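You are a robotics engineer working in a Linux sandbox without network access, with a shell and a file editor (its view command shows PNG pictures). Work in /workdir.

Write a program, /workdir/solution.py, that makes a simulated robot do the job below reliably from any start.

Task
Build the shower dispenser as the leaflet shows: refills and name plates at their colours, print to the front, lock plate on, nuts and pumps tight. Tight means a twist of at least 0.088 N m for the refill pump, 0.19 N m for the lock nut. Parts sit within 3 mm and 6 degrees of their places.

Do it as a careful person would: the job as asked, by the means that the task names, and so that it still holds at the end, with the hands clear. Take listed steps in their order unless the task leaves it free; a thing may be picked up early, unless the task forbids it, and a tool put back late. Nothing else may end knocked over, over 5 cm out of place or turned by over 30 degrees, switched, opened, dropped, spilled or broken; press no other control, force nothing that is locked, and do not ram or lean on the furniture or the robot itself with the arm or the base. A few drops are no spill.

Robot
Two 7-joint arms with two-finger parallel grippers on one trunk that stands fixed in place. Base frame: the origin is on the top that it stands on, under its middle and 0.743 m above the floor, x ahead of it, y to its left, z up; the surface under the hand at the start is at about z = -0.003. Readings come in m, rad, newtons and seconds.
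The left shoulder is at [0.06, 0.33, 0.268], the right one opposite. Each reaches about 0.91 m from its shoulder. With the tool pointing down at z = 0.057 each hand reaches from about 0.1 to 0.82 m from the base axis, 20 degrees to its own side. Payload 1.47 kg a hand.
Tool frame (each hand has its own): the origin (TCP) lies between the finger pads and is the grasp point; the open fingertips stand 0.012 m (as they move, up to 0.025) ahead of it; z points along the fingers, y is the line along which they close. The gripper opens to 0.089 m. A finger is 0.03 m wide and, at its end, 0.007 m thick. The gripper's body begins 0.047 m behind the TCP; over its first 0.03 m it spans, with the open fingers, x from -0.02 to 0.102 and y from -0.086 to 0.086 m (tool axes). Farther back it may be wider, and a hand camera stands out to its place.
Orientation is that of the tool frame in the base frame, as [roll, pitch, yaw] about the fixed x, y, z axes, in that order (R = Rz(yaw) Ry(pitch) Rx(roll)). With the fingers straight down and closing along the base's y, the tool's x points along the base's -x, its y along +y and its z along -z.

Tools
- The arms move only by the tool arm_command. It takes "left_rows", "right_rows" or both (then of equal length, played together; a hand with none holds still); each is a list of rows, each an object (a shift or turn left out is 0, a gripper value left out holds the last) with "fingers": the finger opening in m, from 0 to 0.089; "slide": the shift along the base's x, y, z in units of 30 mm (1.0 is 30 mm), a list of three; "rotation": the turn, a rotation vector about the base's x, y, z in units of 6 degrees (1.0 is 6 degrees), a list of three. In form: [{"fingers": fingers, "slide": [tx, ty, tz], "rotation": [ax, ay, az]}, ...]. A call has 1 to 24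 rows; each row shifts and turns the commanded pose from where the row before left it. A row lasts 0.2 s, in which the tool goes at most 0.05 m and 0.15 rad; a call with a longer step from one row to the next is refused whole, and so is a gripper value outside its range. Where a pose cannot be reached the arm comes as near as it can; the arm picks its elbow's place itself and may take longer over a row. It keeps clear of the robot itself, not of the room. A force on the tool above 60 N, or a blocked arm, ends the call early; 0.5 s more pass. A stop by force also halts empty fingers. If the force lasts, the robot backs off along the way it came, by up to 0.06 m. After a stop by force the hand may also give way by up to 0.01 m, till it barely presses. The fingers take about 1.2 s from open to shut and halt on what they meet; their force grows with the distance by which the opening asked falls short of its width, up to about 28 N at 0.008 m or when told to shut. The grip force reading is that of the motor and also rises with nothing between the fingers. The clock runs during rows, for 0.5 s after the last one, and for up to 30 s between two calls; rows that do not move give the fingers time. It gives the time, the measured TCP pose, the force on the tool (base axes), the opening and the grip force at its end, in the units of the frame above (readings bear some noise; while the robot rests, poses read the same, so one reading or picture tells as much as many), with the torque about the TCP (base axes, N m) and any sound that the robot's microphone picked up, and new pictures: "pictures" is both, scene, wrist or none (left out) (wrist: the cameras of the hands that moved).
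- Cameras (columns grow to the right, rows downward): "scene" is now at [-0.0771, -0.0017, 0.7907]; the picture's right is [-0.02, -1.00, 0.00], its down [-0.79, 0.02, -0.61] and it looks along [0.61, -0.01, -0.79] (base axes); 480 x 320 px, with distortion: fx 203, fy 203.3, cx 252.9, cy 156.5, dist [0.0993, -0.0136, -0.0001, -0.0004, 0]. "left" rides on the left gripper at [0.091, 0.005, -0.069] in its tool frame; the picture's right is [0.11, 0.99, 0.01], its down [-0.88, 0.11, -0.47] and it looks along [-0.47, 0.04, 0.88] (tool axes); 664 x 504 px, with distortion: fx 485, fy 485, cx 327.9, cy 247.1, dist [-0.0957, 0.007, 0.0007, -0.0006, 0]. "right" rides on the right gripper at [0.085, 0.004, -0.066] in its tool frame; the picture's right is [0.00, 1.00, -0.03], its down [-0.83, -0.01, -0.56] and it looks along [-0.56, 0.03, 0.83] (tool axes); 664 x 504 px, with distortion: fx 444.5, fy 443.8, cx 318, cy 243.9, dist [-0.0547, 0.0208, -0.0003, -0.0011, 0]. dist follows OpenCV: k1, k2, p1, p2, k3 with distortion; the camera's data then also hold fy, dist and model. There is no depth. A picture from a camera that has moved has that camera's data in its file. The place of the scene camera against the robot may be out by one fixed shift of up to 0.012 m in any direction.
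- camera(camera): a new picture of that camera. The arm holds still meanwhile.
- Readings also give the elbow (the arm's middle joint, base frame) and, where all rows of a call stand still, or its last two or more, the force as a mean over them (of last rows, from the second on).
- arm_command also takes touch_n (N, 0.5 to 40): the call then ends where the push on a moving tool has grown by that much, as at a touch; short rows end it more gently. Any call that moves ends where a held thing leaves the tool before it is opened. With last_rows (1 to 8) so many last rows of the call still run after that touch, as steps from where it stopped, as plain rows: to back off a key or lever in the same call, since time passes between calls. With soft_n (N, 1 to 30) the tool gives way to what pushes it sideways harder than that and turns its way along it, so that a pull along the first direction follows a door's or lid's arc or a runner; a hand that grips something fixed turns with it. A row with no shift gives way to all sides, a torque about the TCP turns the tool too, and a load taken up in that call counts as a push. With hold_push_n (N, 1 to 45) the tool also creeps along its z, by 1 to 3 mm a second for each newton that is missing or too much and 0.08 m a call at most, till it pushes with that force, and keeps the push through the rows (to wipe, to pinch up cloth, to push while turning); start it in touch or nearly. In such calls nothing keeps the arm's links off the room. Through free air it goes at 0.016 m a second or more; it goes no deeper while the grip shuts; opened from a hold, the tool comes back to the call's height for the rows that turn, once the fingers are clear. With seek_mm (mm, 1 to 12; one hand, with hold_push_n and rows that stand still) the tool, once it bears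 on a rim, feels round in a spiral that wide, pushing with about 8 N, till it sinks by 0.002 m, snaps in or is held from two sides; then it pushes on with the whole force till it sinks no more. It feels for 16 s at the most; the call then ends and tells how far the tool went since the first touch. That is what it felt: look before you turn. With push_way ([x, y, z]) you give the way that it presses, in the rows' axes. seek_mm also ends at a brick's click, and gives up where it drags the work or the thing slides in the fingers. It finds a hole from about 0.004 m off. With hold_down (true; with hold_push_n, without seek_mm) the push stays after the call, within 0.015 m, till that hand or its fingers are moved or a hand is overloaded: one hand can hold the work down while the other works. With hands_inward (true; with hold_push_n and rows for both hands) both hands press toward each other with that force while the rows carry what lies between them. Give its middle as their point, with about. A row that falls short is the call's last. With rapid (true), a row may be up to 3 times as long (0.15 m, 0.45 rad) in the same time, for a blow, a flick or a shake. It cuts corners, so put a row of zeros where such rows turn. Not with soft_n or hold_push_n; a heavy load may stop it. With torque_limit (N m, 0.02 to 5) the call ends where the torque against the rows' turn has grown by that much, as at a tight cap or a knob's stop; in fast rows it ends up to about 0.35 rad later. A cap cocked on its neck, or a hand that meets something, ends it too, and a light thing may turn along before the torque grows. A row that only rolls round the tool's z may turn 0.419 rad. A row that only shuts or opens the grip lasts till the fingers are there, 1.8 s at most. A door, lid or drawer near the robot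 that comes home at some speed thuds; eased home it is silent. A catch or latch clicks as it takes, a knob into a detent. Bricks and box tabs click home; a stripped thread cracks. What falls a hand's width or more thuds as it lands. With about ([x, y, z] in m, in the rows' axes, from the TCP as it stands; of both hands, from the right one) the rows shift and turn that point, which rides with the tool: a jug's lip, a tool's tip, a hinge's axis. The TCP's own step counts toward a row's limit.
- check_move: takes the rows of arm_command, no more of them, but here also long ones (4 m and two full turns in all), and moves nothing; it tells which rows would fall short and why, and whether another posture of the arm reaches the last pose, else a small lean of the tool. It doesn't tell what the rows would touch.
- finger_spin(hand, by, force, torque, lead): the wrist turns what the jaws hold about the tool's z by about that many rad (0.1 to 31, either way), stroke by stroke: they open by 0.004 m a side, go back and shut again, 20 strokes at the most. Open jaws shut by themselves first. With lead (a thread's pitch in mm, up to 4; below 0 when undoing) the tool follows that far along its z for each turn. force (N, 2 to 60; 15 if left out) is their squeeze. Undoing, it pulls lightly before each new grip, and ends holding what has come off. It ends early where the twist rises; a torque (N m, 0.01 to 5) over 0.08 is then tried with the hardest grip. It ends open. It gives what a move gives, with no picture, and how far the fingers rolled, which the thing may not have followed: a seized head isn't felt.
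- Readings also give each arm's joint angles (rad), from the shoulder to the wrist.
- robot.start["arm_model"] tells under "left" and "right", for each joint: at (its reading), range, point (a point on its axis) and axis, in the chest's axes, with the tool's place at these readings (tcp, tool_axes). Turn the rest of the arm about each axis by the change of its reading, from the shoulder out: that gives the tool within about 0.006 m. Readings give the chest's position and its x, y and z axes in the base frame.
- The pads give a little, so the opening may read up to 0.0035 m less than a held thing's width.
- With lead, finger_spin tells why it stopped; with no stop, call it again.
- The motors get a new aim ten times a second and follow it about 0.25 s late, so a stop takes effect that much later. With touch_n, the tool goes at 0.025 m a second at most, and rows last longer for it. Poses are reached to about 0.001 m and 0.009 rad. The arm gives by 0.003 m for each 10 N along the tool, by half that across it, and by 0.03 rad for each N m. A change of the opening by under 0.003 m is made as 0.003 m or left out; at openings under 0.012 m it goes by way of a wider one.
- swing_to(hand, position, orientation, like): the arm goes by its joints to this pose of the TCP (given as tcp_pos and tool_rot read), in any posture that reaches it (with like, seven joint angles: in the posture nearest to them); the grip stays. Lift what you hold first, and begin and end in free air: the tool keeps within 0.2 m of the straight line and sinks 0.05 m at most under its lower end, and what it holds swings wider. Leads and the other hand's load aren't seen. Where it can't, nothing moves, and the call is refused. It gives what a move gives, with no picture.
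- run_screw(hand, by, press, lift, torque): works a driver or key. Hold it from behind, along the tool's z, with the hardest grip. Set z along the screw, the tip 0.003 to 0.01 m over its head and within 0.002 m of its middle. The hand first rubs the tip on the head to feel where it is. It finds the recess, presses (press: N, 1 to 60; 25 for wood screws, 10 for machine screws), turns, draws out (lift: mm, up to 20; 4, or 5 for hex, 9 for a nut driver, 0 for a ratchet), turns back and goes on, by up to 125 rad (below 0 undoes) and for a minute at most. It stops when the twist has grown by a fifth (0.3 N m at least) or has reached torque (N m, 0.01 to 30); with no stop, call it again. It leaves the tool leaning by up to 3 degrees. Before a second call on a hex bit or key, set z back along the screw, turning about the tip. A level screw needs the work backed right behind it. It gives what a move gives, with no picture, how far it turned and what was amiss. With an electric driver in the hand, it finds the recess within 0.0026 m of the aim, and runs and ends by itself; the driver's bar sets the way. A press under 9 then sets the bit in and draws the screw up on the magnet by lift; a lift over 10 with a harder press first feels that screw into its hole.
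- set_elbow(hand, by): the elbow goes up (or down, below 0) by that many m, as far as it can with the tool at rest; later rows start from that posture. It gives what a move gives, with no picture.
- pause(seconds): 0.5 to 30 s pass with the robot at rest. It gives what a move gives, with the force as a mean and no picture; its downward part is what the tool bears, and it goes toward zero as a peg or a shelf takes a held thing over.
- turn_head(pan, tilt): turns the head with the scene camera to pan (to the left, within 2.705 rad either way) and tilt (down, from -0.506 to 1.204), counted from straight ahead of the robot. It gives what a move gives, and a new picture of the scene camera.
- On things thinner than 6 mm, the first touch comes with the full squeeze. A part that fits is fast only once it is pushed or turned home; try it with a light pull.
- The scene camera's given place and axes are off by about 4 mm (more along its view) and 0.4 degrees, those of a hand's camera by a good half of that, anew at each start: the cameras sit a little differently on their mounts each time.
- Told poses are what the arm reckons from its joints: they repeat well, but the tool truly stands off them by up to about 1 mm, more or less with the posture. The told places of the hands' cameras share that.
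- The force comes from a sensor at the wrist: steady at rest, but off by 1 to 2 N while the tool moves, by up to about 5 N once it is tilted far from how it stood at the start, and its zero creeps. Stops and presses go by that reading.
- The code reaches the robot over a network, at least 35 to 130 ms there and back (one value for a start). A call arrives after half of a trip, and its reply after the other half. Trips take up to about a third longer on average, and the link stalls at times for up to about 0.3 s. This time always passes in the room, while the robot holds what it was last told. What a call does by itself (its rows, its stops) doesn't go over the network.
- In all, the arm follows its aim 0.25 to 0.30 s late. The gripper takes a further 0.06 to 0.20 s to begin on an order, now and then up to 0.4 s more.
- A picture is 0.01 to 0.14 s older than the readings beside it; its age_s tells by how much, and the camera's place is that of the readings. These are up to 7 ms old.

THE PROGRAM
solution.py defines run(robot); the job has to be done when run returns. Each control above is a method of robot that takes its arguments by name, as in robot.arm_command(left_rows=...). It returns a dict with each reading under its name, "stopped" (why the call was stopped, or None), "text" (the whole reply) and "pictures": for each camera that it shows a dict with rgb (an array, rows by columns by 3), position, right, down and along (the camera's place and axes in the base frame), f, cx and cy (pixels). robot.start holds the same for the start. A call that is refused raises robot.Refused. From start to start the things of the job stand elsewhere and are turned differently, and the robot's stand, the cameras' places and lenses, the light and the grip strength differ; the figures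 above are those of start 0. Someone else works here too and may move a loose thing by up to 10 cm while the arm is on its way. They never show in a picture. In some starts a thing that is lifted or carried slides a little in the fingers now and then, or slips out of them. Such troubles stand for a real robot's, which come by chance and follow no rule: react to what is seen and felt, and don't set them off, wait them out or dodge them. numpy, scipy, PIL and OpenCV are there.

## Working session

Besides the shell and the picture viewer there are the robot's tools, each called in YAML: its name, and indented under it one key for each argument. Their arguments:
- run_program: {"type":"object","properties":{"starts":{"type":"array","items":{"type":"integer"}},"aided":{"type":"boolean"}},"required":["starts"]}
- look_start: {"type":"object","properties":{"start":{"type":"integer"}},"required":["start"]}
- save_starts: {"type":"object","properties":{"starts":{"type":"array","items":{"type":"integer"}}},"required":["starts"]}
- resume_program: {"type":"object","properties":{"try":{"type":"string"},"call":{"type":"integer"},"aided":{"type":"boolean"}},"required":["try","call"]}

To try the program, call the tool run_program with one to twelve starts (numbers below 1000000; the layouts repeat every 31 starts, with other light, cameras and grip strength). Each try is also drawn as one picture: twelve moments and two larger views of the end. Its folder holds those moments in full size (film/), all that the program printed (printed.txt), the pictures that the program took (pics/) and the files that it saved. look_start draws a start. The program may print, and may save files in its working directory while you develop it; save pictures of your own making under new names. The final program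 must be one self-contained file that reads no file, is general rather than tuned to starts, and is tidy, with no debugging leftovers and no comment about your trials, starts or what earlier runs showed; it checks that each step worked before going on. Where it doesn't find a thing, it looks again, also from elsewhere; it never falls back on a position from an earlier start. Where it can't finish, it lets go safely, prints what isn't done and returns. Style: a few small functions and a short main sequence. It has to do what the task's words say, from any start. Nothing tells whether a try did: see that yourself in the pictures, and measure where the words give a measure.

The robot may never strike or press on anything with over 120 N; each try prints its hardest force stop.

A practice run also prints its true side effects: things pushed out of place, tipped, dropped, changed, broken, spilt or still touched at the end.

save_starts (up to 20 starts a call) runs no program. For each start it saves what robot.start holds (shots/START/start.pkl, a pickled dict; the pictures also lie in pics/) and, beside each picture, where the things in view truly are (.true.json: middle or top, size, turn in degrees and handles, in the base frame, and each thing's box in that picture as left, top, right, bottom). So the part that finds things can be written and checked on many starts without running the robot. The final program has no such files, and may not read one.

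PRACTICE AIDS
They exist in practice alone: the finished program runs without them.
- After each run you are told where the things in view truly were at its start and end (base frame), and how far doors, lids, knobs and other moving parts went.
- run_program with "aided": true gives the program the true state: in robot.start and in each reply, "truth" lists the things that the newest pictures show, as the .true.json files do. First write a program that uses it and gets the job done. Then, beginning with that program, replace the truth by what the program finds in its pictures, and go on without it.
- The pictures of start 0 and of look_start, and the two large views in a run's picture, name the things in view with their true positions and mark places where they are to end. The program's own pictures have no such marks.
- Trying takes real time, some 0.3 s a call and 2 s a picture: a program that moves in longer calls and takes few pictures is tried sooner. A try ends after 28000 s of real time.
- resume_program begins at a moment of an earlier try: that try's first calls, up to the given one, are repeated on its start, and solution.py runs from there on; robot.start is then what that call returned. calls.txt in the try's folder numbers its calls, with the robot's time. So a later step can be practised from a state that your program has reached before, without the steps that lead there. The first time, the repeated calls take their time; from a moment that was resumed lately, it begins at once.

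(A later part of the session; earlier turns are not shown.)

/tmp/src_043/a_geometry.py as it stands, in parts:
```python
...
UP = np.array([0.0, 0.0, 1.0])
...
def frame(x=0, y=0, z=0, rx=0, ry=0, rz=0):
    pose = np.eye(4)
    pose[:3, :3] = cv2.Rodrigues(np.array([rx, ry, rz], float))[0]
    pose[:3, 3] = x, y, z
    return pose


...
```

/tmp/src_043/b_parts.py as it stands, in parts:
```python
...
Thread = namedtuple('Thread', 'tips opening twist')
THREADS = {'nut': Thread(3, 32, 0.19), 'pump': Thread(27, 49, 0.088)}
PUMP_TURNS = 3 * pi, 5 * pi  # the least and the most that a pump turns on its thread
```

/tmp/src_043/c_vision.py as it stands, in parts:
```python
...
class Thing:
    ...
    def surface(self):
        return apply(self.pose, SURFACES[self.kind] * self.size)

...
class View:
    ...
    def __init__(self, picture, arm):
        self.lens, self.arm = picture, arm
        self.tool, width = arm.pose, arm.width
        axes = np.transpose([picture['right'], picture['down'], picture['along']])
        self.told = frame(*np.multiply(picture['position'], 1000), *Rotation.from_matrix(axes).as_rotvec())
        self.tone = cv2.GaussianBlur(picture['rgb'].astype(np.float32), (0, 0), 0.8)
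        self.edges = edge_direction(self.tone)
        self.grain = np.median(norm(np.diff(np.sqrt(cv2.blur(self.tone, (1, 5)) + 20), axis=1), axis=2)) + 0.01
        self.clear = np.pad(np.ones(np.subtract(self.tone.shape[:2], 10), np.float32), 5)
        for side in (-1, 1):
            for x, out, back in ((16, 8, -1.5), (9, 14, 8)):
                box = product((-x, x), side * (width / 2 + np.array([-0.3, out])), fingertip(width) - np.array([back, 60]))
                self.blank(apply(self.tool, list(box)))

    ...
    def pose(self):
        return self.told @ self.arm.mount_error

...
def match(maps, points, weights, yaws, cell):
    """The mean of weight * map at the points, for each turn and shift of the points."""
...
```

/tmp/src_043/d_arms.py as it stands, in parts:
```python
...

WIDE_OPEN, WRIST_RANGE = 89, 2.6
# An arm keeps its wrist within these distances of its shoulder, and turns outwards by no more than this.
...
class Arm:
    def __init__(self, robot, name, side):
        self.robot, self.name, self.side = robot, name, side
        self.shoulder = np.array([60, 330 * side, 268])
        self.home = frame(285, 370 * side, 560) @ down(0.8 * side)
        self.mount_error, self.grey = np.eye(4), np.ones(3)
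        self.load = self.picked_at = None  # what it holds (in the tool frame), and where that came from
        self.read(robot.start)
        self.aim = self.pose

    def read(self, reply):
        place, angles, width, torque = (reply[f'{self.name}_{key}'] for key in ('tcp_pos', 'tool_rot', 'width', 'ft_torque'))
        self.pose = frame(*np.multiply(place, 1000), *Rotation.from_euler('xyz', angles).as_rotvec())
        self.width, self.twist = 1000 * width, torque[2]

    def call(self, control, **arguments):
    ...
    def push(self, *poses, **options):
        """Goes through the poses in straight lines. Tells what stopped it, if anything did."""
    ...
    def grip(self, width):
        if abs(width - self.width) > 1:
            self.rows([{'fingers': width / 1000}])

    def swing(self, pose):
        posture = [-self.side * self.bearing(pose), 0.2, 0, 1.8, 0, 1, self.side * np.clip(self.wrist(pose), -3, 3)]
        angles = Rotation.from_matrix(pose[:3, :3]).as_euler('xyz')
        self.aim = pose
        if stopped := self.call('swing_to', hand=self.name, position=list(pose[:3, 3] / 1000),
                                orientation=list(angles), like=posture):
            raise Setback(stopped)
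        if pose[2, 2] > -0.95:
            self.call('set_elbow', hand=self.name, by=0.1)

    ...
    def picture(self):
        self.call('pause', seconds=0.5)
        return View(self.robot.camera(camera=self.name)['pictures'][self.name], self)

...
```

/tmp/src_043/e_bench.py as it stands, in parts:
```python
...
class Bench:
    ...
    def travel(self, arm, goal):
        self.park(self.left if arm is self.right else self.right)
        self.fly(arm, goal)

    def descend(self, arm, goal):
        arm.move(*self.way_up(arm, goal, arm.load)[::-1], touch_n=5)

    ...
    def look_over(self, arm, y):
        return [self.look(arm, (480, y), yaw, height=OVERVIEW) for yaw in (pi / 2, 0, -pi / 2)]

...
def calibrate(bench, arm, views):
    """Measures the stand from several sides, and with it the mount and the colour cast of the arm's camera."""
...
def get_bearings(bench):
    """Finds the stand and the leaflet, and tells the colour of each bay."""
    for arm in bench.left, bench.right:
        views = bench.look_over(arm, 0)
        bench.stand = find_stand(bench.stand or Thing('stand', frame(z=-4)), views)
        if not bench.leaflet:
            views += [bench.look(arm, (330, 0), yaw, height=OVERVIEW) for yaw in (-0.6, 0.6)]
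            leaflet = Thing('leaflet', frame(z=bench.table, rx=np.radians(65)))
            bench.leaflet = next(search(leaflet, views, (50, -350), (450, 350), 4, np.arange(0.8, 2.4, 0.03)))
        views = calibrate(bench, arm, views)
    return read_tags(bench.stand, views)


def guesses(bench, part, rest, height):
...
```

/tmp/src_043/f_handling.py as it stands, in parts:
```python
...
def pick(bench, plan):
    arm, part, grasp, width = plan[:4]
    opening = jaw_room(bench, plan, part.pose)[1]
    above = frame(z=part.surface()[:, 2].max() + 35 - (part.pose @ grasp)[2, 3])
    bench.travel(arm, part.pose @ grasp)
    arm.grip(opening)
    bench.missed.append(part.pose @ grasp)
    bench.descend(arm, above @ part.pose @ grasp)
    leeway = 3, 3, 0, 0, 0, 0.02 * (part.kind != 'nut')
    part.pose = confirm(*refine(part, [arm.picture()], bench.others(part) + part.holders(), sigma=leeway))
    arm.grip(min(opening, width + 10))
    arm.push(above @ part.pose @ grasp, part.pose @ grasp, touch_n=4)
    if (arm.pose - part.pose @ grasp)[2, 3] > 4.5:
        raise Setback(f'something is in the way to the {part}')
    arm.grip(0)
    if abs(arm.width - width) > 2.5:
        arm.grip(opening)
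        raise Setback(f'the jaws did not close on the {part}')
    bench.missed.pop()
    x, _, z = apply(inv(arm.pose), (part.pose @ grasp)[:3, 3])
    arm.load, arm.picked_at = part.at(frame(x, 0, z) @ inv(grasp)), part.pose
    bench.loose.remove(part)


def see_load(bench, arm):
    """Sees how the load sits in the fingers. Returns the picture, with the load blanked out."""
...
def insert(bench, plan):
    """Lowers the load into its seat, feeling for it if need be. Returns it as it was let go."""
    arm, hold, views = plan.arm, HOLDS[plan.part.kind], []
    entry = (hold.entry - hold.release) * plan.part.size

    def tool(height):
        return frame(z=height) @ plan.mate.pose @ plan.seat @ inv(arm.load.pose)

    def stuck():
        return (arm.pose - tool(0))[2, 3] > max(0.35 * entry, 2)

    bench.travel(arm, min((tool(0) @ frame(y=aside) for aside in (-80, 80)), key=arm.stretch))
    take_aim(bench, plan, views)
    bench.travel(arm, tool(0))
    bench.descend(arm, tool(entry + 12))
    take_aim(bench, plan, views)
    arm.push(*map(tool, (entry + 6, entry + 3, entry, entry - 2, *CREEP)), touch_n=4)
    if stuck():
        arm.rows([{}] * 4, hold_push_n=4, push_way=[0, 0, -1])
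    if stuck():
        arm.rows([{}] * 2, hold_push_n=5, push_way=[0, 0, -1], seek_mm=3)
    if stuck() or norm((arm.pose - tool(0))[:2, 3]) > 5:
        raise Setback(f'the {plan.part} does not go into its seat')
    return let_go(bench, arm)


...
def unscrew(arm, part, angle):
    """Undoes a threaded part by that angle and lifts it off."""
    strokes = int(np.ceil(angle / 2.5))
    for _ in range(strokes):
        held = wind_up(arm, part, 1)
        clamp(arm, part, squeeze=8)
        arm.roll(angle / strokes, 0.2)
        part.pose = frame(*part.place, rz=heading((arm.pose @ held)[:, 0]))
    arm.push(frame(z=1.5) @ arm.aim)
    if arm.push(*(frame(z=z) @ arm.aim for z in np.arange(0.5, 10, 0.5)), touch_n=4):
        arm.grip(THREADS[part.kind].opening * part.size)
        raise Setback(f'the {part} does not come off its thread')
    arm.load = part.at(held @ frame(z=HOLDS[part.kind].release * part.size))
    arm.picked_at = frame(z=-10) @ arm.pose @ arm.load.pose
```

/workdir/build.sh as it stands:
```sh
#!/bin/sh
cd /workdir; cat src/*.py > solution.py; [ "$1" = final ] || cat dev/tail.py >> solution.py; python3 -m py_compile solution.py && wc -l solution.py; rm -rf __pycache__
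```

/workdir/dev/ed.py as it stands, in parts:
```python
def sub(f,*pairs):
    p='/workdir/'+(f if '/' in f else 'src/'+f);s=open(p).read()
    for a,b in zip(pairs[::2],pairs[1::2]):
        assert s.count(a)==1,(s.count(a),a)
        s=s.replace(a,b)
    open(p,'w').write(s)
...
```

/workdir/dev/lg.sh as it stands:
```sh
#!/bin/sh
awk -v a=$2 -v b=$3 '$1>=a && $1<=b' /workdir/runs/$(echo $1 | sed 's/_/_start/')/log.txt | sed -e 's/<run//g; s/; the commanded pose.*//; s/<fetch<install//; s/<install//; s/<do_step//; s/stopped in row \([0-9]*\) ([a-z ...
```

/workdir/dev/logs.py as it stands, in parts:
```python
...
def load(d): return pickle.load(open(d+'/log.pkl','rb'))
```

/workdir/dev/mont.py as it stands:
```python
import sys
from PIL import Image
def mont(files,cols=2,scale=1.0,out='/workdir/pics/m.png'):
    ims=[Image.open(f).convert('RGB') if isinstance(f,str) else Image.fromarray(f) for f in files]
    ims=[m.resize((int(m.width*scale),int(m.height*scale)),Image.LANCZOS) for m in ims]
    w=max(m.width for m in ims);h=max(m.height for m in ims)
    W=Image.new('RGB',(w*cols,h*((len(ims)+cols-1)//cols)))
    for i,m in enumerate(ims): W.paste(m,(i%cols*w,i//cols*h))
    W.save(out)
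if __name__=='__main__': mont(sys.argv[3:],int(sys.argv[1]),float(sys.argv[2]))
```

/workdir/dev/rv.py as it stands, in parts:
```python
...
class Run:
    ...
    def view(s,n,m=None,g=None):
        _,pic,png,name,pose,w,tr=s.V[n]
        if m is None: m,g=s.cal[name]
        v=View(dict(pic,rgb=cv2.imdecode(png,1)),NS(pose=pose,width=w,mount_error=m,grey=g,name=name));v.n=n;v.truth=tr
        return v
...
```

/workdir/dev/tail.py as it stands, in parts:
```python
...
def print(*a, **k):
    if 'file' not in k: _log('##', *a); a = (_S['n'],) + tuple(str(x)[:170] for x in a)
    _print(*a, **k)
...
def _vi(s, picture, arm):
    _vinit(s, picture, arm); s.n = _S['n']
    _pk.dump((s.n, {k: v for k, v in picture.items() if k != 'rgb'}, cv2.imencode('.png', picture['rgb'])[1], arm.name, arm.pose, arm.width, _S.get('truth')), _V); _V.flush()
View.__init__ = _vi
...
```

```bash
cd /workdir && python3 -B dev/rv.py 043_74 v196 v190 043_81 v1010; F='fly<\|picture<\|grip<look\|take_stock pump\|FIT survey\|SETBACK\|FREED\|find_seated'; sh dev/lg.sh 043_81 328 356 130 | grep -v "$F" | tail -22; sh dev/lg.sh 043_81 356 966 130 | grep "roll<screw" | head -7;  sh dev/lg.sh 043_81 356 966 130 | grep "tighten" | head -12
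```

```text
334 647 FIT see_load<take_aim<insert brass nut 0.44 [545.3 154.7 196.7] [-161.5 1.5] d [0.6 1. 1.5] [1.1 -0.9 -0. ]
334 647 FIT sight_stand<take_aim<insert stand 0.70 [535.1 24.8 -8.9] [-132.3 0. ] d [-1.7 -0.8 0. ] [0. 0. -0.5]
336 654 move<descend<insert l [602.7 99. 167.7] y48.0 F [-0.3, -0.4, -0.1] T 0.0 w27.2 
338 655 FIT see_load<take_aim<insert brass nut 0.67 [602.4 99.3 141.4] [-162. 0.4] d [-0.1 0.1 3.2] [0. -0. -0.]
338 655 FIT see_load<take_aim<insert brass nut 0.76 [602.6 99.8 141.8] [-162. 1.3] d [0.1 0.5 0.6] [0.8 -0.7 -0. ]
338 655 FIT sight_stand<take_aim<insert stand 0.61 [535.3 25. -8.9] [-131.8 0. ] d [0.1 0.2 0. ] [0. 0. 0.4]
339 658 insert l [603.2 100.6 148.2] y48.0 F [0.8, 0.6, 0.1] T -0.01 w27.2 STOP7 touch
340 660 grip<let_go<insert l [602.9 99.8 148.3] y48.0 F [-0.1, -0.3, 0.6] T -0.01 w51.2 
343 664 grip<screw<fasten l [602.9 100.5 220.3] y3.1 F [0.0, -0.4, 0.4] T -0.01 w39.3 
344 668 move<descend<screw l [602.8 100.2 140.1] y3.1 F [0.0, -0.6, 0.6] T -0.01 w39.3 
345 669 grip<wind_up<screw l [602.7 100.3 140. ] y3.1 F [-0.1, -0.6, 1.0] T 0.0 w33.1 
346 670 move<wind_up<screw l [603. 100.5 140. ] y3.1 F [-0.3, -0.4, 0.7] T 0.01 w33.1 
347 672 roll<wind_up<screw l [602.8 100.7 140.1] y123.4 F [-0.4, -0.3, 0.4] T 0.0 w33.1 
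348 673 grip<clamp<screw l [602.8 100.4 140.5] y123.3 F [-0.1, -0.3, 0.5] T -0.01 w26.4 
349 674 roll<screw<fasten l [602.9 100.5 140.5] y96.5 F [0.1, -0.3, 0.8] T -0.02 w26.4 STOP3 torque
350 676 grip<tighten<screw l [602.9 100.5 140.5] y96.5 F [-0.2, -0.3, 0.8] T -0.01 w26.4 
351 676 roll<tighten<screw l [602.9 100.5 140.5] y95.5 F [-0.1, -0.3, 0.6] T 0.0 w26.4 
352 677 roll<tighten<screw l [602.9 100.5 140.5] y94.0 F [0.1, -0.3, 0.6] T 0.0 w26.4 
353 678 roll<tighten<screw l [602.9 100.5 140.5] y92.4 F [-0.2, -0.3, 0.6] T 0.01 w26.4 
354 679 roll<tighten<screw l [602.9 100.5 140.5] y91.2 F [0.0, -0.8, 0.4] T 0.02 w26.4 
355 680 roll<tighten<screw l [602.9 100.6 140.5] y89.7 F [-0.1, -0.6, 0.5] T 0.03 w26.4 
356 680 roll<tighten<screw l [602.9 100.6 140.5] y88.3 F [-0.3, -0.7, 0.4] T 0.03 w26.4 
380 702 roll<screw<fasten l [603. 100.3 140.5] y92.2 F [-0.1, -0.6, 1.2] T -0.03 w26.4 STOP4 torque
411 729 roll<screw<fasten l [603.3 101. 140.5] y68.2 F [-0.4, -0.3, 0.7] T 0.02 w26.4 STOP5 torque
442 757 roll<screw<fasten l [603. 100.6 140.5] y84.3 F [-0.4, -0.3, 0.5] T -0.03 w26.4 STOP4 torque
473 785 roll<screw<fasten l [603.1 100.6 140.5] y75.0 F [-0.5, -0.5, 0.7] T -0.02 w27.2 STOP5 torque
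504 813 roll<screw<fasten l [603.1 100.4 140.5] y74.3 F [-0.5, -0.4, 0.8] T -0.02 w26.4 STOP5 torque
535 841 roll<screw<fasten l [603.2 100.5 140.5] y74.4 F [-0.6, -0.3, 0.5] T -0.03 w27.2 STOP4 torque
566 869 roll<screw<fasten l [603.1 100.8 140.6] y78.9 F [-0.6, -0.9, 0.9] T -0.03 w26.4 STOP4 torque
356 680 roll<tighten<screw l [602.9 100.6 140.5] y88.3 F [-0.3, -0.7, 0.4] T 0.03 w26.4 
357 681 roll<tighten<screw l [603. 100.6 140.5] y86.9 F [0.1, -0.6, 0.7] T 0.03 w26.4 
358 682 roll<tighten<screw l [603. 100.6 140.5] y85.4 F [0.2, -0.4, 0.4] T 0.05 w26.4 
359 683 roll<tighten<screw l [603. 100.6 140.5] y84.0 F [0.3, -0.3, 0.3] T 0.04 w26.4 
360 684 roll<tighten<screw l [603. 100.6 140.5] y82.5 F [0.0, -0.3, 0.6] T 0.03 w26.4 
361 684 roll<tighten<screw l [603. 100.6 140.5] y81.0 F [-0.4, -0.1, 0.7] T 0.03 w26.4 
362 685 roll<tighten<screw l [603. 100.6 140.5] y79.6 F [-0.1, -0.6, 0.4] T 0.04 w26.4 
363 686 roll<tighten<screw l [603. 100.6 140.5] y78.2 F [-0.4, -0.7, 0.5] T 0.05 w26.4 
364 687 roll<tighten<screw l [603. 100.6 140.5] y76.8 F [-0.3, -0.3, 0.6] T 0.05 w26.4 
365 688 roll<tighten<screw l [603. 100.6 140.5] y75.4 F [-0.1, -0.4, 0.8] T 0.07 w26.4 
366 688 roll<tighten<screw l [603. 100.6 140.5] y74.0 F [0.1, -0.6, 0.6] T 0.1 w26.4 
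367 689 roll<tighten<screw l [603. 100.6 140.5] y72.7 F [0.0, -0.2, 0.6] T 0.11 w26.4 
```

View /workdir/pics/m.png

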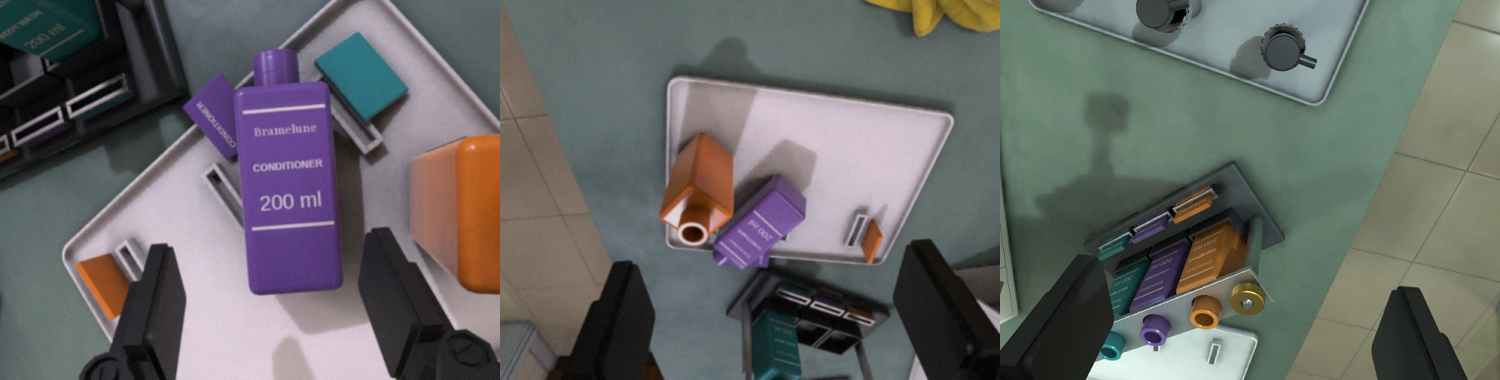

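```bash
cd /workdir && F='picture<\|grip<look\|take_stock pump\|FIT survey\|SETBACK\|FREED\|find_seated'; sh dev/lg.sh 043_81 1291 1319 175 | grep -v "$F" | tail -32
```

```text
1298 1718 pick l [485.7 284.9 98.4] y-154.1 F [-1.0, -1.4, 0.5] T 0.0 w31.2 
1299 1719 grip<pick l [485.7 285.1 98.4] y-154.1 F [-0.8, -1.1, 0.6] T 0.0 w22.0 
1300 1721 move<fly<travel l [484.9 285. 294.2] y-154.2 F [-1.1, -1.5, 0.0] T -0.01 w22.0 
1301 1724 swing<fly<travel l [521. 8.2 293.8] y-42.4 F [-0.8, -1.0, 0.2] T 0.0 w22.0 [0.6 0.3 0. 1.5 -0. 1.4 -0.1] 
1303 1725 FIT see_load<take_aim<insert pump 0.66 [521.4 8.8 247.2] [-132.4 0.1] d [0.3 0.3 -2.5] [-0. -0. 0.1]
1303 1725 FIT see_load<take_aim<insert pump 0.75 [521.8 8.5 247.9] [-132.2 0.5] d [0.7 0. 1.2] [0.3 0.4 0.3]
1303 1725 FIT sight_stand<take_aim<insert stand 0.68 [535.6 26.1 -8.9] [-132.2 0. ] d [-0.7 0.9 0. ] [0. 0. 0.1]
1303 1725 FIT take_aim<insert orange refill 0.74 [575. 69.8 4.5] [-132.2 0. ] d [0.6 0.8 0. ] [0. 0. 0.]
1304 1728 swing<fly<travel l [574.8 69.8 293.6] y-42.2 F [-1.2, -1.5, 0.4] T 0.0 w22.0 [0.5 0.4 -0. 1.4 0. 1.4 -0.3] 
1305 1732 move<descend<insert l [574.9 69.5 186.9] y-42.2 F [-1.0, -1.5, 0.4] T 0.0 w22.0 
1307 1734 FIT see_load<take_aim<insert pump 0.74 [575.2 69.8 141.3] [-132.2 0.1] d [0. -0. -2.4] [0. 0. -0.1]
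1307 1734 FIT see_load<take_aim<insert pump 0.77 [575.4 69.6 141.7] [-132.1 0.4] d [0.1 -0.2 1. ] [0.3 0.3 0. ]
1307 1734 FIT sight_stand<take_aim<insert stand 0.62 [535.2 26. -8.9] [-132.1 0. ] d [-0.4 -0.1 0. ] [0. 0. 0.]
1307 1734 FIT take_aim<insert orange refill 0.67 [575.4 67.1 4.5] [-132.1 0. ] d [0.8 -2.6 0. ] [0. 0. 0.]
1308 1737 insert l [574.4 67.5 172.1] y-42.1 F [-2.7, -0.2, 1.2] T 0.01 w22.0 STOP6 touch
1309 1738 insert l [574.5 67.4 172. ] y-42.1 F [-4.2, 1.5, 4.2] T -0.01 w22.0 
1310 1755 insert l [572.3 70.4 171.9] y-42.7 F [-11.3, -4.2, 7.3] T -0.01 w22.0 
1310 1755 TEXT ['the left tool went since the first touch: [-0.0023, 0.003, -0.0001]']
1310 1755 ## Once more, as the pump does not go into its seat.
1311 1758 move<fly<travel l [577.5 76.5 289.9] y-42.1 F [-1.5, -1.0, -20.2] T 0.0 w22.7 
1312 1759 move<fly<travel l [574.8 67.3 293. ] y-42.1 F [-0.8, -1.0, -20.1] T 0.0 w22.7 
1313 1760 swing<fly<travel l [525.1 5.9 314.8] y-42.0 F [-1.0, -1.6, 2.8] T 0.02 w22.4 [0.6 0.3 0. 1.4 -0. 1.4 -0.1] 
1313 1760 TEXT ['heard: thud']
1314 1761 move<fly<travel l [517.7 8.9 270.3] y-42.1 F [-0.6, -1.7, 0.3] T 0.0 w22.4 
1314 1761 ## Once more, as the left arm fell short.
1315 1762 move<fly<travel l [517.8 9. 293.2] y-42.1 F [-0.8, -1.3, 0.2] T -0.01 w22.4 
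1316 1763 swing<fly<travel l [521.3 7.9 292.9] y-42.1 F [-1.0, -1.3, 0.2] T 0.01 w22.4 [0.6 0.3 0. 1.5 -0. 1.4 -0.1] 
1317 1764 move<fly<travel l [521.2 8.1 292.5] y-42.1 F [-1.0, -1.3, 0.1] T 0.01 w22.4 
1319 1765 FIT see_load<take_aim<insert pump 0.34 [521.5 8.3 236.3] [-130.7 0.2] d [-0.2 -0.2 1.7] [0. 0. 1.5]
1319 1765 FIT see_load<take_aim<insert pump 0.35 [520.1 9.5 235.2] [-130.7 1.1] d [-1.6 1. -1.5] [0.7 0.8 1.4]
1319 1765 FIT sight_stand<take_aim<insert stand 0.32 [546.9 25. -8.9] [-132. 0.] d [11.7 -1. 0. ] [0. 0. 0.1]
1319 1765 ## Once more, as the stand is not where it was expected.
```

```bash
cd /workdir && python3 - <<'E'
import re
def seq(run,a,b):
    out=[]
    for l in open(f'runs/{run}/log.txt'):
        m=re.match(r'(\d+) \d+ +(\S+) [lr] .* y(\S+) F .* T (\S+) w',l)
        if m and a<=int(m[1])<=b:
            if m[2].startswith('roll<screw'): out.append('\n%s y%s%s:'%(m[1],m[3],'!' if 'torque' in l else ''))
            elif m[2].startswith('roll<tighten'): out.append('%d'%round(float(m[4])*100))
    return ' '.join(out)
s=seq('043_start81',340,1066).split('\n');print('\n'.join(s[:5]+['...']+s[-5:]))
s=seq('043_start81',1066,1290).split('\n');print('\n'.join(s[:12]))
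E
grep "CAL " runs/043_start81/log.txt | cut -c1-120; sh dev/lg.sh 043_81 1000 1066 140 | grep "FIT.*nut" | head; sh dev/lg.sh 043_81 1270 1290 140 | grep "FIT.*nut"; sh dev/lg.sh 043_81 298 316 140 | grep -v "fly<\|picture" | tail -9; python3 -B dev/rv.py 043_81 1303 1307
```

```text
349 y96.5!: 0 0 1 2 3 3 3 5 4 3 3 4 5 5 7 10 11 12 13 11 11 12 13 14 15 
380 y92.2!: 1 0 1 1 0 0 0 0 1 1 0 1 2 1 2 5 6 7 7 10 11 12 12 12 11 
411 y68.2!: 0 2 2 3 4 5 6 6 4 5 5 5 6 11 12 11 12 12 13 12 13 14 16 11 15 
442 y84.3!: 1 2 3 5 6 8 11 11 10 13 14 16 17 17 14 14 14 14 14 9 11 12 13 14 16 
...
877 y51.1!: 0 0 1 0 1 1 1 2 1 2 2 3 3 4 4 4 4 4 3 3 3 4 3 4 4 
908 y82.9!: 1 1 0 1 1 2 1 6 4 3 5 5 6 6 7 2 8 1 9 0 0 -2 11 0 8 
939 y70.5!: 1 1 0 0 3 3 3 2 5 5 2 3 4 4 4 5 5 4 3 3 4 3 4 4 6 
975 y72.8!: 11 12 12 13 23 18 19 15 16 13 9 20 24 26 28 32 
1048 y121.9!: 25 21 18 18 6 17 23 29 32

1101 y-38.2!: 1 0 1 2 1 1 1 1 2 1 2 2 1 2 1 1 2 2 2 2 2 2 1 0 1 
1132 y-169.2!: 2 0 0 1 1 1 -1 1 1 0 1 1 1 0 0 1 1 1 1 1 1 1 1 1 
1162 y-169.4: 
1163 y168.4: 
1168 y179.7: 
1169 y175.5!: 1 2 2 1 1 2 1 1 1 1 2 2 5 1 
1189 y-84.1!: 2 2 -1 18 1 3 -1 1 2 5 0 8 3 9 3 5 8 3 6 11 3 7 1 1 5 
1220 y-168.7: 
1221 y168.2: 
1226 y-63.7!: 4 2 0 -1 1 10 2 3 2 2 3 2 9 10 2 2 2 2 5 2 2 3 5 2 4 
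1257 y72.7!: 3 6 7 13 11 9 18 21 16 26 28 29
40 60 CAL left [537.1  24.5  -6.1] [-133.3    0. ] 1.0339 [-2.4 -1.2 -2.1] [ 0.   0.1 -0.2] dt6
76 123 CAL right [535.5  24.9  -8.9] [-133.5    0. ] 1.0327 [-5.1  1.1 -4.9] [-0.1  0.1  0. ] dt5
1002 1275 FIT check_seat<fasten brass nut 0.59 [601. 98.5 113.2] [-159.3 0. ] d [-1.9 -2.1 1.2] [0. 0. 0.2]
1007 1284 FIT check_seat<fasten brass nut 0.61 [601.7 99. 114. ] [-160.3 0. ] d [-3.6 0.1 1.9] [0. 0. -0.2]
1010 1292 FIT check_seat<fasten brass nut 0.67 [602.3 99.4 114.6] [-160.2 0. ] d [-2.4 0.7 2.6] [0. 0. -0.1]
1040 1334 FIT find_seated<take_stock brass nut 0.81 [603.7 99.5 114.6] [-132.4 0. ] d [-0.1 1.4 2.5] [0. 0. -0.]
1040 1334 FIT detect<find_parts<take_stock brass nut 0.87 [437.8 337.9 -3.6] [0. 0.] d [1.8 -2.1 2.2] [0. 0. 0.]
1066 1383 FIT check_seat<fasten brass nut 0.67 [603.5 97.4 113.1] [-145.2 0. ] d [-0.2 -2.1 1.1] [0. 0. -0.]
1277 1667 FIT check_seat<fasten brass nut 0.60 [465.7 -50.1 113.4] [11. 0.] d [-2.8 -2.3 1.3] [0. 0. 0.2]
1282 1676 FIT check_seat<fasten brass nut 0.72 [466.7 -49.2 114.4] [11.1 0. ] d [-2.5 -1.1 2.4] [0. 0. 0.]
1285 1684 FIT check_seat<fasten brass nut 0.75 [466.7 -49.3 114.4] [10.8 0. ] d [-1.6 -0.6 2.4] [0. 0. -0.1]
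307 582 insert l [536.9 24.2 149.4] y-133.1 F [0.1, -0.2, 3.1] T -0.02 w40.4 
308 590 insert l [536. 27.1 134.3] y-131.8 F [-0.2, -0.1, 1.1] T -0.01 w40.4 STOP2 sank
308 590 TEXT ['the left tool went since the first touch: [-0.0012, 0.0029, -0.0152]']
309 591 grip<let_go<insert l [536. 27.1 134.2] y-131.8 F [-0.2, -0.1, 0.4] T -0.01 w64.0 
311 592 FIT check_seat lock plate 0.72 [536.2 26.5 109.3] [48.3 0. ] d [-1.2 1.7 2.4] [0. 0. 1.5]
314 597 grip<look<look_from_front l [409. 44.7 261. ] y171.0 F [-0.4, 0.0, 0.5] T -0.01 w88.8 
316 598 FIT sight_stand<check_seat stand 0.73 [536.8 25.6 -8.9] [-131.8 0. ] d [-0.6 0.8 0. ] [0. 0. 1.5]
316 598 FIT check_seat lock plate 0.83 [535.3 25.5 109.1] [48.3 0. ] d [-1.5 -0.1 2.2] [0. 0. 0.1]
316 598 DONE lock plate
```

View /workdir/pics/m.png

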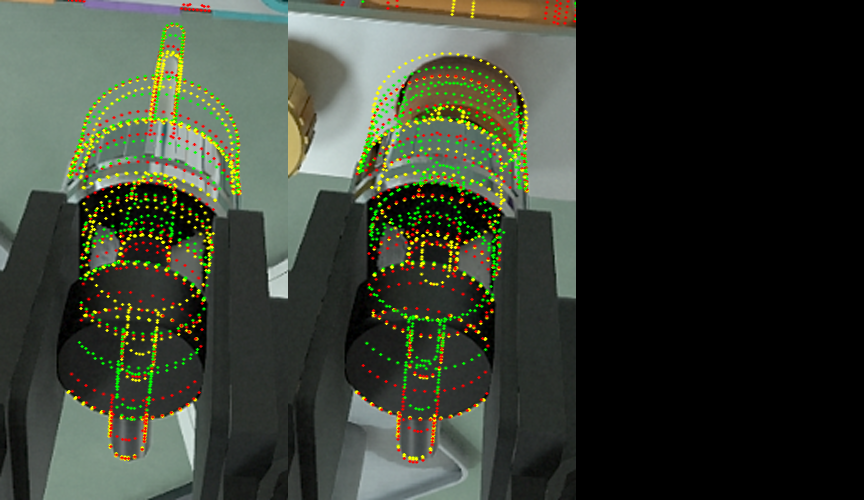

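```bash
cd /workdir && cat > dev/t43.py <<'E'
import re,glob,numpy as np
rows=[];N=r'(-?[\d.]+)'
for p in sorted(glob.glob('/workdir/runs/0[2-9]*/log.txt')):
    t=open(p).read()
    c=re.findall(r'CAL (\w+) \[ *%s +%s +%s *\] \[.*?\] %s \[ *%s +%s +%s'%((N,)*7),t)
    if len(c)!=2: continue
    L,R=[np.array(x[1:],float) for x in c]
    ex={}
    for m in re.finditer(r'FIT see_load\S* (pump|brass nut) \S+ \[ *\S+ +\S+ +%s *\].*\n.*see_load.*\n(?:.*FIT.*\n)+\d+ \d+ +insert\S* ([lr]) \[ *\S+ +\S+ +%s'%(N,N),t):
        z0=float(re.findall(r'move<descend<insert\S* [lr] \[ *\S+ +\S+ +%s'%N,t[:m.start()])[-1])
        ex.setdefault(m[3],[]).append(float(m[2])-(z0-float(m[4]))-R[2]-R[3]*(127 if m[1]=='pump' else 124.1))
    rows.append((L[2]-R[2],L[6],R[6],np.median(ex.get('l',[np.nan])),np.median(ex.get('r',[np.nan])),t.count('roll<tighten'),p.split('/')[3]))
A=np.array([r[:6] for r in rows]);print(len(A),'dz mean %.2f sd %.2f'%(A[:,0].mean(),A[:,0].std()),'mount z sd',A[:,1].std().round(1),A[:,2].std().round(1))
k=~np.isnan(A[:,3]);print('left touch excess vs dz',np.polyfit(A[k,0],A[k,3],1).round(2),'resid',(A[k,3]-A[k,0]).std().round(2),'raw',A[k,3].std().round(2),'right',np.nanmean(A[:,4]).round(2),np.nanstd(A[:,4]).round(2))
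for r in sorted(rows)[:4]+sorted(rows)[-9:]: print(r[6],' '.join('%.1f'%x for x in r[:6]))
E
python3 dev/t43.py
```

```text
75 dz mean 0.19 sd 0.70 mount z sd 2.6 2.6
left touch excess vs dz [1.56 1.28] resid 3.64 raw 3.78 right 3.49 4.3
034_start68 -1.4 4.1 -4.5 -0.3 nan 66.0
040_start10 -1.4 -4.6 -0.4 -0.1 nan 12.0
042_start10 -0.9 -4.9 -0.1 0.7 nan 8.0
028_start59 -0.9 4.2 -7.2 -0.1 nan 6.0
028_start44 0.9 0.5 -1.2 -1.4 nan 89.0
025_start43 0.9 0.6 0.7 nan nan 0.0
024_start45 1.1 -3.1 2.6 -0.7 nan 0.0
022_start35 1.1 -3.9 0.7 6.2 7.9 0.0
024_start34 1.1 -2.6 -3.0 nan nan 0.0
024_start42 1.4 1.1 2.5 nan nan 0.0
022_start40 1.5 -2.0 -5.1 1.8 nan 0.0
028_start48 2.3 1.6 -0.4 nan nan 0.0
043_start81 2.8 -2.1 -4.9 9.7 nan 650.0
```

```bash
cd /workdir && python3 - <<'E'
import re
N=r'(-?[\d.]+)'
for s,m in {71:60,72:68,74:55,75:60,76:65,77:69,78:62,79:64,81:60,82:63,83:57,84:57}.items():
    t=open(f'runs/043_start{s}/log.txt').read()
    c=re.findall(r'CAL (\w+) \[ *%s +%s +%s *\] \[.*?\] %s'%((N,)*4),t)
    print(s,' '.join('%s %.1f s%.3f'%(x[0][0],float(x[3])+66.5*float(x[4])-m,float(x[4])) for x in c),re.findall(r'CALFIT (\S+)',t))
E
sh dev/lg.sh 043_81 1 76 130 | grep "picture\|SETBACK" | awk '{print $1,$4,$5,$6,$7,$8}' | tr '\n' ';'
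```

```text
71 l -0.2 s0.964 r -1.0 s0.966 ['0.84', '0.84', '0.84', '0.88', '0.88', '0.88']
72 l 0.1 s1.059 r -0.7 s1.059 ['0.87', '0.87', '0.87', '0.89', '0.89', '0.89']
74 l 0.2 s0.949 r -0.1 s0.946 ['0.89', '0.89', '0.89', '0.79', '0.79', '0.79']
75 l -0.2 s1.037 r -0.1 s1.036 ['0.80', '0.80', '0.80', '0.82', '0.82', '0.82']
76 l 0.6 s1.063 r 1.2 s1.062 ['0.86', '0.86', '0.86', '0.87', '0.87', '0.87']
77 l 0.1 s1.061 r -0.6 s1.057 ['0.92', '0.92', '0.92', '0.81', '0.81', '0.81']
78 l -0.6 s0.942 r -0.4 s0.945 ['0.85', '0.85', '0.85', '0.85', '0.85', '0.85']
79 l -0.2 s1.062 r 0.2 s1.066 ['0.88', '0.88', '0.88', '0.84', '0.84', '0.84']
81 l 2.7 s1.034 r -0.2 s1.033 ['0.90', '0.90', '0.90', '0.90', '0.90', '0.90']
82 l 0.5 s1.009 r 0.8 s1.008 ['0.81', '0.81', '0.81', '0.87', '0.87', '0.87']
83 l 0.1 s0.973 r -0.6 s0.973 ['0.86', '0.86', '0.86', '0.84', '0.84', '0.84']
84 l 0.7 s0.946 r 0.9 s0.947 ['0.85', '0.85', '0.85', '0.90', '0.90', '0.90']
```

```bash
cd /workdir && PYTHONPATH=dev python3 -B - <<'E'
from ed import *
sub('d_arms.py',
"""        self.mount_error, self.grey = np.eye(4), np.ones(3)
""",
"""        self.mount_error, self.grey = np.eye(4), np.ones(3)
        self.offset = np.zeros(3)  # added to its readings, so that both arms agree
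""",
"""        place, angles, width, torque = (reply[f'{self.name}_{key}'] for key in ('tcp_pos', 'tool_rot', 'width', 'ft_torque'))
        self.pose = frame(*np.multiply(place, 1000), *Rotation.from_euler('xyz', angles).as_rotvec())
        self.width, self.twist = 1000 * width, torque[2]
""",
"""        place, angles, width, force, torque = (reply[f'{self.name}_{key}']
                                               for key in ('tcp_pos', 'tool_rot', 'width', 'force', 'ft_torque'))
        self.pose = frame(*np.multiply(place, 1000) + self.offset, *Rotation.from_euler('xyz', angles).as_rotvec())
        self.width, self.pull, self.twist = 1000 * width, -force[2], torque[2]
""",
"position=list(pose[:3, 3] / 1000),", "position=list((pose[:3, 3] - self.offset) / 1000),",
"""    def swing(self, pose):
""",
"""    def held_fast(self):
        \"\"\"Tries what the jaws hold with a light pull, and eases off again if it does not come along.\"\"\"
        start = self.aim = self.pose
        for rise in np.linspace(0, TRIAL_LIFT, 6)[1:]:
            self.push(frame(z=rise) @ start)
            if self.pull > 7:
                self.push(start)
                return True
        return False

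    def swing(self, pose):
""",
"WIDE_OPEN, WRIST_RANGE = 89, 2.6", "WIDE_OPEN, WRIST_RANGE, TRIAL_LIFT = 89, 2.6, 8")
sub('c_vision.py',
"frame(*np.multiply(picture['position'], 1000), *Rotation", "frame(*np.multiply(picture['position'], 1000) + arm.offset, *Rotation")
sub('e_bench.py',
"""    for arm in bench.left, bench.right:
        views = bench.look_over(arm, 0)
""",
"""    heights = []
    for arm in bench.left, bench.right:
        views = bench.look_over(arm, 0)
""",
"""        views = calibrate(bench, arm, views)
""",
"""        views = calibrate(bench, arm, views)
        heights.append(bench.table)
    bench.left.offset += UP * (heights[1] - heights[0])
""")
sub('b_parts.py',"Thread(3, 32, 0.19)","Thread(4, 32, 0.19)")
sub('f_handling.py',
"""    above = frame(z=part.surface()[:, 2].max() + 35 - (part.pose @ grasp)[2, 3])
    bench.travel(arm, part.pose @ grasp)
    arm.grip(opening)
    bench.missed.append(part.pose @ grasp)
    bench.descend(arm, above @ part.pose @ grasp)
""",
"""    tool = part.pose @ grasp
    along_pads = UP - tool[:3, 1] * tool[2, 1]
    above = frame(*along_pads / along_pads[2] * (part.surface()[:, 2].max() + 35 - tool[2, 3]))
    bench.travel(arm, above @ tool)
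    arm.grip(opening)
    bench.missed.append(tool)
    bench.descend(arm, above @ tool)
""",
"""    if stuck() or norm((arm.pose - tool(0))[:2, 3]) > 5:
""",
"""    if (stuck() or norm((arm.pose - tool(0))[:2, 3]) > 5) and not arm.held_fast():
""",
"""    arm.push(frame(z=1.5) @ arm.aim)
    if arm.push(*(frame(z=z) @ arm.aim for z in np.arange(0.5, 10, 0.5)), touch_n=4):
""",
"""    if arm.held_fast():
""",
"frame(z=-10) @ arm.pose @ arm.load.pose", "frame(z=-TRIAL_LIFT) @ arm.pose @ arm.load.pose")
sub('dev/rv.py',"grey=g,name=name))","grey=g,name=name,offset=0))")
sub('dev/tail.py',"if k != 'rgb'}, cv2","if k != 'rgb'} | {'position': s.told[:3, 3] / 1000}, cv2")
E
grep -n "NS(\|View(" dev/t20.py | head -3; cat dev/resume.py; F='fly<\|picture<\|grip<look\|take_stock\|FIT survey\|SETBACK\|FREED'; sh dev/lg.sh 043_71 727 733 130 | grep FIT; sh dev/lg.sh 043_72 222 270 130 | grep -v "$F" | tail -12
```

```text
6:    b=Bench(NS(start=pickle.load(open('/workdir/shots/0/start.pkl','rb'))))
import sys,pickle,base64,os,glob
sys.argv[1]=sys.argv[1].replace('_','_start')
f=open(f'/workdir/runs/{sys.argv[1]}/states.pkl','rb');S=[]
while True:
    try: S.append(pickle.load(f))
    except EOFError: break
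print([s[0] for s in S]);s=[s for s in S if s[0]==int(sys.argv[2])][0]
os.system('/workdir/build.sh');t=open('/workdir/solution.py').read()
open('/workdir/solution.py','w').write(t.replace('_RESUME = None','_RESUME = %r'%base64.b64encode(pickle.dumps(s))))
733 1461 FIT find_rest<inspect pump 0.20 [296.9 117.2 25.9] [27.2 78. ] d [6.2 -1.4 1. ] [0. -0. 7.9]
226 443 insert r [609.7 23.3 57. ] y-36.2 F [0.2, -0.7, 0.4] T -0.02 w46.1 STOP2 sank
226 443 TEXT ['the right tool went since the first touch: [-0.0025, 0.0004, -0.0123]']
227 444 grip<let_go<insert r [609.7 23.4 56.9] y-36.2 F [-0.1, -0.2, 0.0] T 0.0 w70.1 
229 446 FIT check_seat teal name plate 0.47 [606.1 24.8 12.5] [54.5 0. ] d [-4. 2.1 1.8] [0. 0. 0.3]
234 452 FIT sight_stand<check_seat stand 0.84 [529.7 8.3 -3.1] [54.3 0. ] d [0.4 0.4 0. ] [0. 0. 0.1]
234 452 FIT check_seat teal name plate 0.48 [606.7 26.5 12.3] [54.1 0. ] d [-3.7 3.2 1.6] [0. 0. -0.2]
237 455 FIT sight_stand<check_seat stand 0.80 [529.7 8.4 -3.1] [54.3 0. ] d [-0. 0.1 0. ] [0. 0. -0.]
237 455 FIT check_seat teal name plate 0.52 [606.7 26.5 12.3] [54.3 0. ] d [-3.7 3.1 1.6] [0. 0. 0.]
237 455 ## Once more, as the teal name plate is not in its place.
265 491 SEATED teal name plate False
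265 491 SURVEY ['lock plate', 'pump', 'pump', 'pump', 'orange name plate', 'purple name plate', 'brass nut', 'brass nut'] dt31
265 491 DONE teal name plate
```

```bash
cd /workdir && python3 dev/resume.py 043_74 143; sed -n 143,144p runs/043_start74/calls.txt | cut -c1-120
```

```text
1561 solution.py
[97, 126, 143, 183, 198, 239, 253, 294, 308, 349, 364, 405, 419, 460, 474, 515, 522, 550, 565, 606, 621, 663, 678, 719, 733, 774, 788, 829, 844, 886, 901, 943, 950, 962, 1001, 1014, 1014]
143 264.3 s arm_command
144 266.7 s swing_to
```

resume_program:
  try: "043_start74"
  call: 143

```text
start 74: the program ran to its end; ended at 2407 s after 809 calls; force stops 0; side effects: none; picture: runs/044_start74/film.png
truly, at the start (base frame, m): dispenser stand middle [0.478, -0.11, 0.055], turned -33.0 degrees; shampoo refill middle [0.583, -0.366, 0.051], turned 131.0 degrees; shampoo plate middle [0.413, -0.25, 0.01], turned -101.0 degrees; conditioner refill middle [0.47, -0.382, 0.051], turned 16.0 degrees; conditioner plate middle [0.519, -0.272, 0.01], turned 78.0 degrees; body wash refill middle [0.394, -0.349, 0.051], turned -126.0 degrees; body wash plate middle [0.569, -0.282, 0.01], turned 90.0 degrees; lock plate middle [0.519, 0.258, 0.009], turned 9.0 degrees; lock nut middle [0.539, 0.186, 0.002], turned 133.0 degrees; lock nut middle [0.47, 0.2, 0.002], turned 68.0 degrees; refill pump middle [0.612, 0.14, 0.041], turned 93.0 degrees; refill pump middle [0.533, 0.136, 0.041], turned 93.0 degrees; refill pump middle [0.454, 0.132, 0.041], turned 93.0 degrees; bottle tray middle [0.496, -0.324, -0.002], turned 77.0 degrees; shower dispenser leaflet middle [0.203, 0.037, 0.124], turned 93.0 degrees; yellow t-shirt middle [0.341, -0.561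, 0.023], its own corners (two of the hem, then the upper outer ends) [[0.337, -0.482, -0.007], [0.345, -0.554, -0.007], [0.242, -0.61, -0.008], [0.418, -0.507, -0.008]], the middle of its top edge [0.318, -0.645, -0.004], 20% lying open
truly, at the end (base frame, m): dispenser stand middle [0.478, -0.11, 0.055], turned -33.0 degrees; shampoo refill middle [0.441, -0.069, 0.06], turned -33.0 degrees; shampoo plate middle [0.413, -0.25, 0.01], turned -101.0 degrees; conditioner refill middle [0.485, -0.099, 0.06], turned -33.0 degrees; conditioner plate middle [0.513, 0.116, 0.015], turned -117.0 degrees; body wash refill middle [0.53, -0.129, 0.06], turned -34.0 degrees; body wash plate middle [0.502, -0.17, 0.019], turned -33.0 degrees; lock plate middle [0.519, 0.258, 0.009], turned 9.0 degrees; lock nut middle [0.539, 0.186, 0.002], turned 133.0 degrees; lock nut middle [0.47, 0.2, 0.002], turned 68.0 degrees; refill pump middle [0.612, 0.14, 0.041], turned 93.0 degrees; refill pump middle [0.533, 0.136, 0.041], turned 93.0 degrees; refill pump middle [0.454, 0.132, 0.041], turned 93.0 degrees
223 Once more, as stopped in row 5 (right hand): the force on the tool changed by as much as was asked; the commanded pose now lies on the row's line, as far along as the too
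443 Once more, as the jaws did not close on the teal name plate.
655 Once more, as the purple name plate slipped out of the fingers.
705 Once more, as the purple name plate is not where it was expected.
751 Once more, as the purple name plate is not where it was expected.
791 Once more, as no purple name plate is to be seen.
831 Once more, as no purple name plate is to be seen.
871 Once more, as no purple name plate is to be seen.
911 Once more, as no purple name plate is to be seen.
951 Stopped, as no purple name plate is to be seen. Not fitted: orange name plate, purple name plate, lock plate, brass nut, brass nut, pump, pump, pump.
952 clock 2407.3 cpu 1161
```

```bash
cd /workdir && F='fly<\|picture<\|grip<look\|take_stock\|FIT survey\|SETBACK\|FREED\|SEATED'; sh dev/lg.sh 044_74 205 223 130 | grep -v "$F" | tail -6; sh dev/lg.sh 044_74 600 656 130 | grep "RELAY\|PLAN\|thud\|left the\|grip<pick" | tail -7; sh dev/lg.sh 044_74 690 792 130 | grep "purple name"; python3 -B dev/rv.py 044_74 v705 v751
```

```text
219 493 FIT find_rest<inspect purple refill 0.81 [502.4 -332.7 22. ] [-46.1 89.8] d [-0.3 0.1 -1. ] [0. 0. 6.6]
219 493 RELAY (array([620. , -12. , 14.6]), array([45., 90.])) dt5.9
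219 493 PLAN ('right', 'purple refill', array([-90. , 55.6]), [(array([8.4, 66.8]), '1.1'), (array([12. , 66.8]), '2.0')]) dt5.9
222 507 grip<pick r [519.3 -338.1 220.1] y34.1 F [-0.4, -0.8, 0.5] T -0.01 w66.6 
223 512 move<descend<pick r [519.4 -337.9 109.6] y34.2 F [-0.6, -0.4, 1.2] T 0.01 w66.6 STOP5 touch
223 512 ## Once more, as STOP5 touch
627 1484 grip<pick r [543.1 -233.4 46.4] y-103.5 F [-0.3, -0.3, 1.2] T 0.0 w38.8 
629 1487 grip<pick r [543.5 -233.8 34.5] y-103.4 F [-0.5, -0.3, 1.0] T -0.02 w29.6 
645 1526 RELAY (array([548., 36., -8.]), array([-90., 0.])) dt2.4
645 1526 PLAN ('left', 'purple name plate', array([90. , 55.6]), [(array([2.5, 50.7]), '2.0'), (array([5. , 50.7]), '0.9')]) dt2.4
648 1535 grip<pick l [355.9 64.6 220.6] y89.9 F [0.2, -0.4, -0.3] T -0.02 w50.7 
653 1547 grip<pick l [355.9 67.1 21.8] y89.9 F [0.1, -0.3, 0.4] T -0.03 w40.8 
655 1552 TEXT ['heard: thud']
699 1644 FIT detect<find_parts<take_stock purple name plate 0.48 [491.1 115.7 0.6] [-93.7 90. ] d [-2.9 -2.3 4.6] [0. 0. 0.6]
699 1644 FIT detect<find_parts<take_stock purple name plate 0.50 [518.3 112.8 -4. ] [80.3 0. ] d [-1.7 -3.2 1.2] [0. 0. -4.5]
699 1644 SURVEY ['lock plate', 'pump', 'pump', 'pump', 'orange name plate', 'brass nut', 'brass nut', 'purple name plate'] dt60
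705 1684 FIT find_rest<inspect purple name plate 0.52 [516.8 112.3 -2.9] [85. 0.] d [-1.5 -0.5 1.1] [0. 0. -2.1]
705 1684 SETBACK confirm<inspect the purple name plate is not where it was expected
705 1684 ## Once more, as the purple name plate is not where it was expected.
735 1727 FIT find_seated<take_stock purple name plate 0.03 [456.4 -143.2 1.2] [-33.7 0. ] d [-1.4 -2.3 -3.1] [0. 0. -0.5]
735 1727 SEATED purple name plate False
735 1727 FIT detect<find_parts<take_stock purple name plate 0.46 [521.4 138.3 -5.7] [82.9 0. ] d [-0.6 0.3 -0.5] [0. 0. -1.9]
745 1772 FIT detect<find_parts<take_stock purple name plate 0.51 [502.5 130.3 0.3] [-124.8 90. ] d [-1.5 0.3 -6.1] [0. 0. 1.6]
745 1772 FIT detect<find_parts<take_stock purple name plate 0.46 [521.1 131.9 -4.3] [83.3 0. ] d [1.1 -0.1 0.9] [0. 0. -1.5]
745 1772 SURVEY ['lock plate', 'pump', 'pump', 'pump', 'orange name plate', 'brass nut', 'brass nut', 'purple name plate'] dt60
751 1811 FIT find_rest<inspect purple name plate 0.54 [527.8 126.4 -2.5] [77.8 0. ] d [6.7 -5.5 1.8] [0. 0. 1.5]
751 1811 SETBACK confirm<inspect the purple name plate is not where it was expected
751 1811 ## Once more, as the purple name plate is not where it was expected.
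781 1855 FIT find_seated<take_stock purple name plate 0.08 [456.4 -143.3 1.5] [-33.6 0. ] d [-1.4 -2.2 -2.8] [0. 0. -0.3]
781 1855 SEATED purple name plate False
781 1855 FIT detect<find_parts<take_stock purple name plate 0.39 [504.2 125.6 -5.4] [52.8 0. ] d [2.2 1.6 -0.2] [0. 0. -3.7]
791 1899 FIT detect<find_parts<take_stock purple name plate 0.47 [497.4 118.3 2.3] [-110.7 90. ] d [1.4 0.3 -4.1] [-0. 0. -0.4]
791 1899 FIT detect<find_parts<take_stock purple name plate 0.53 [518.9 114.5 -3.3] [81.8 0. ] d [-1.1 -1.5 1.9] [0. 0. -3.]
791 1899 SETBACK run<<module> no purple name plate is to be seen
791 1899 ## Once more, as no purple name plate is to be seen.
```

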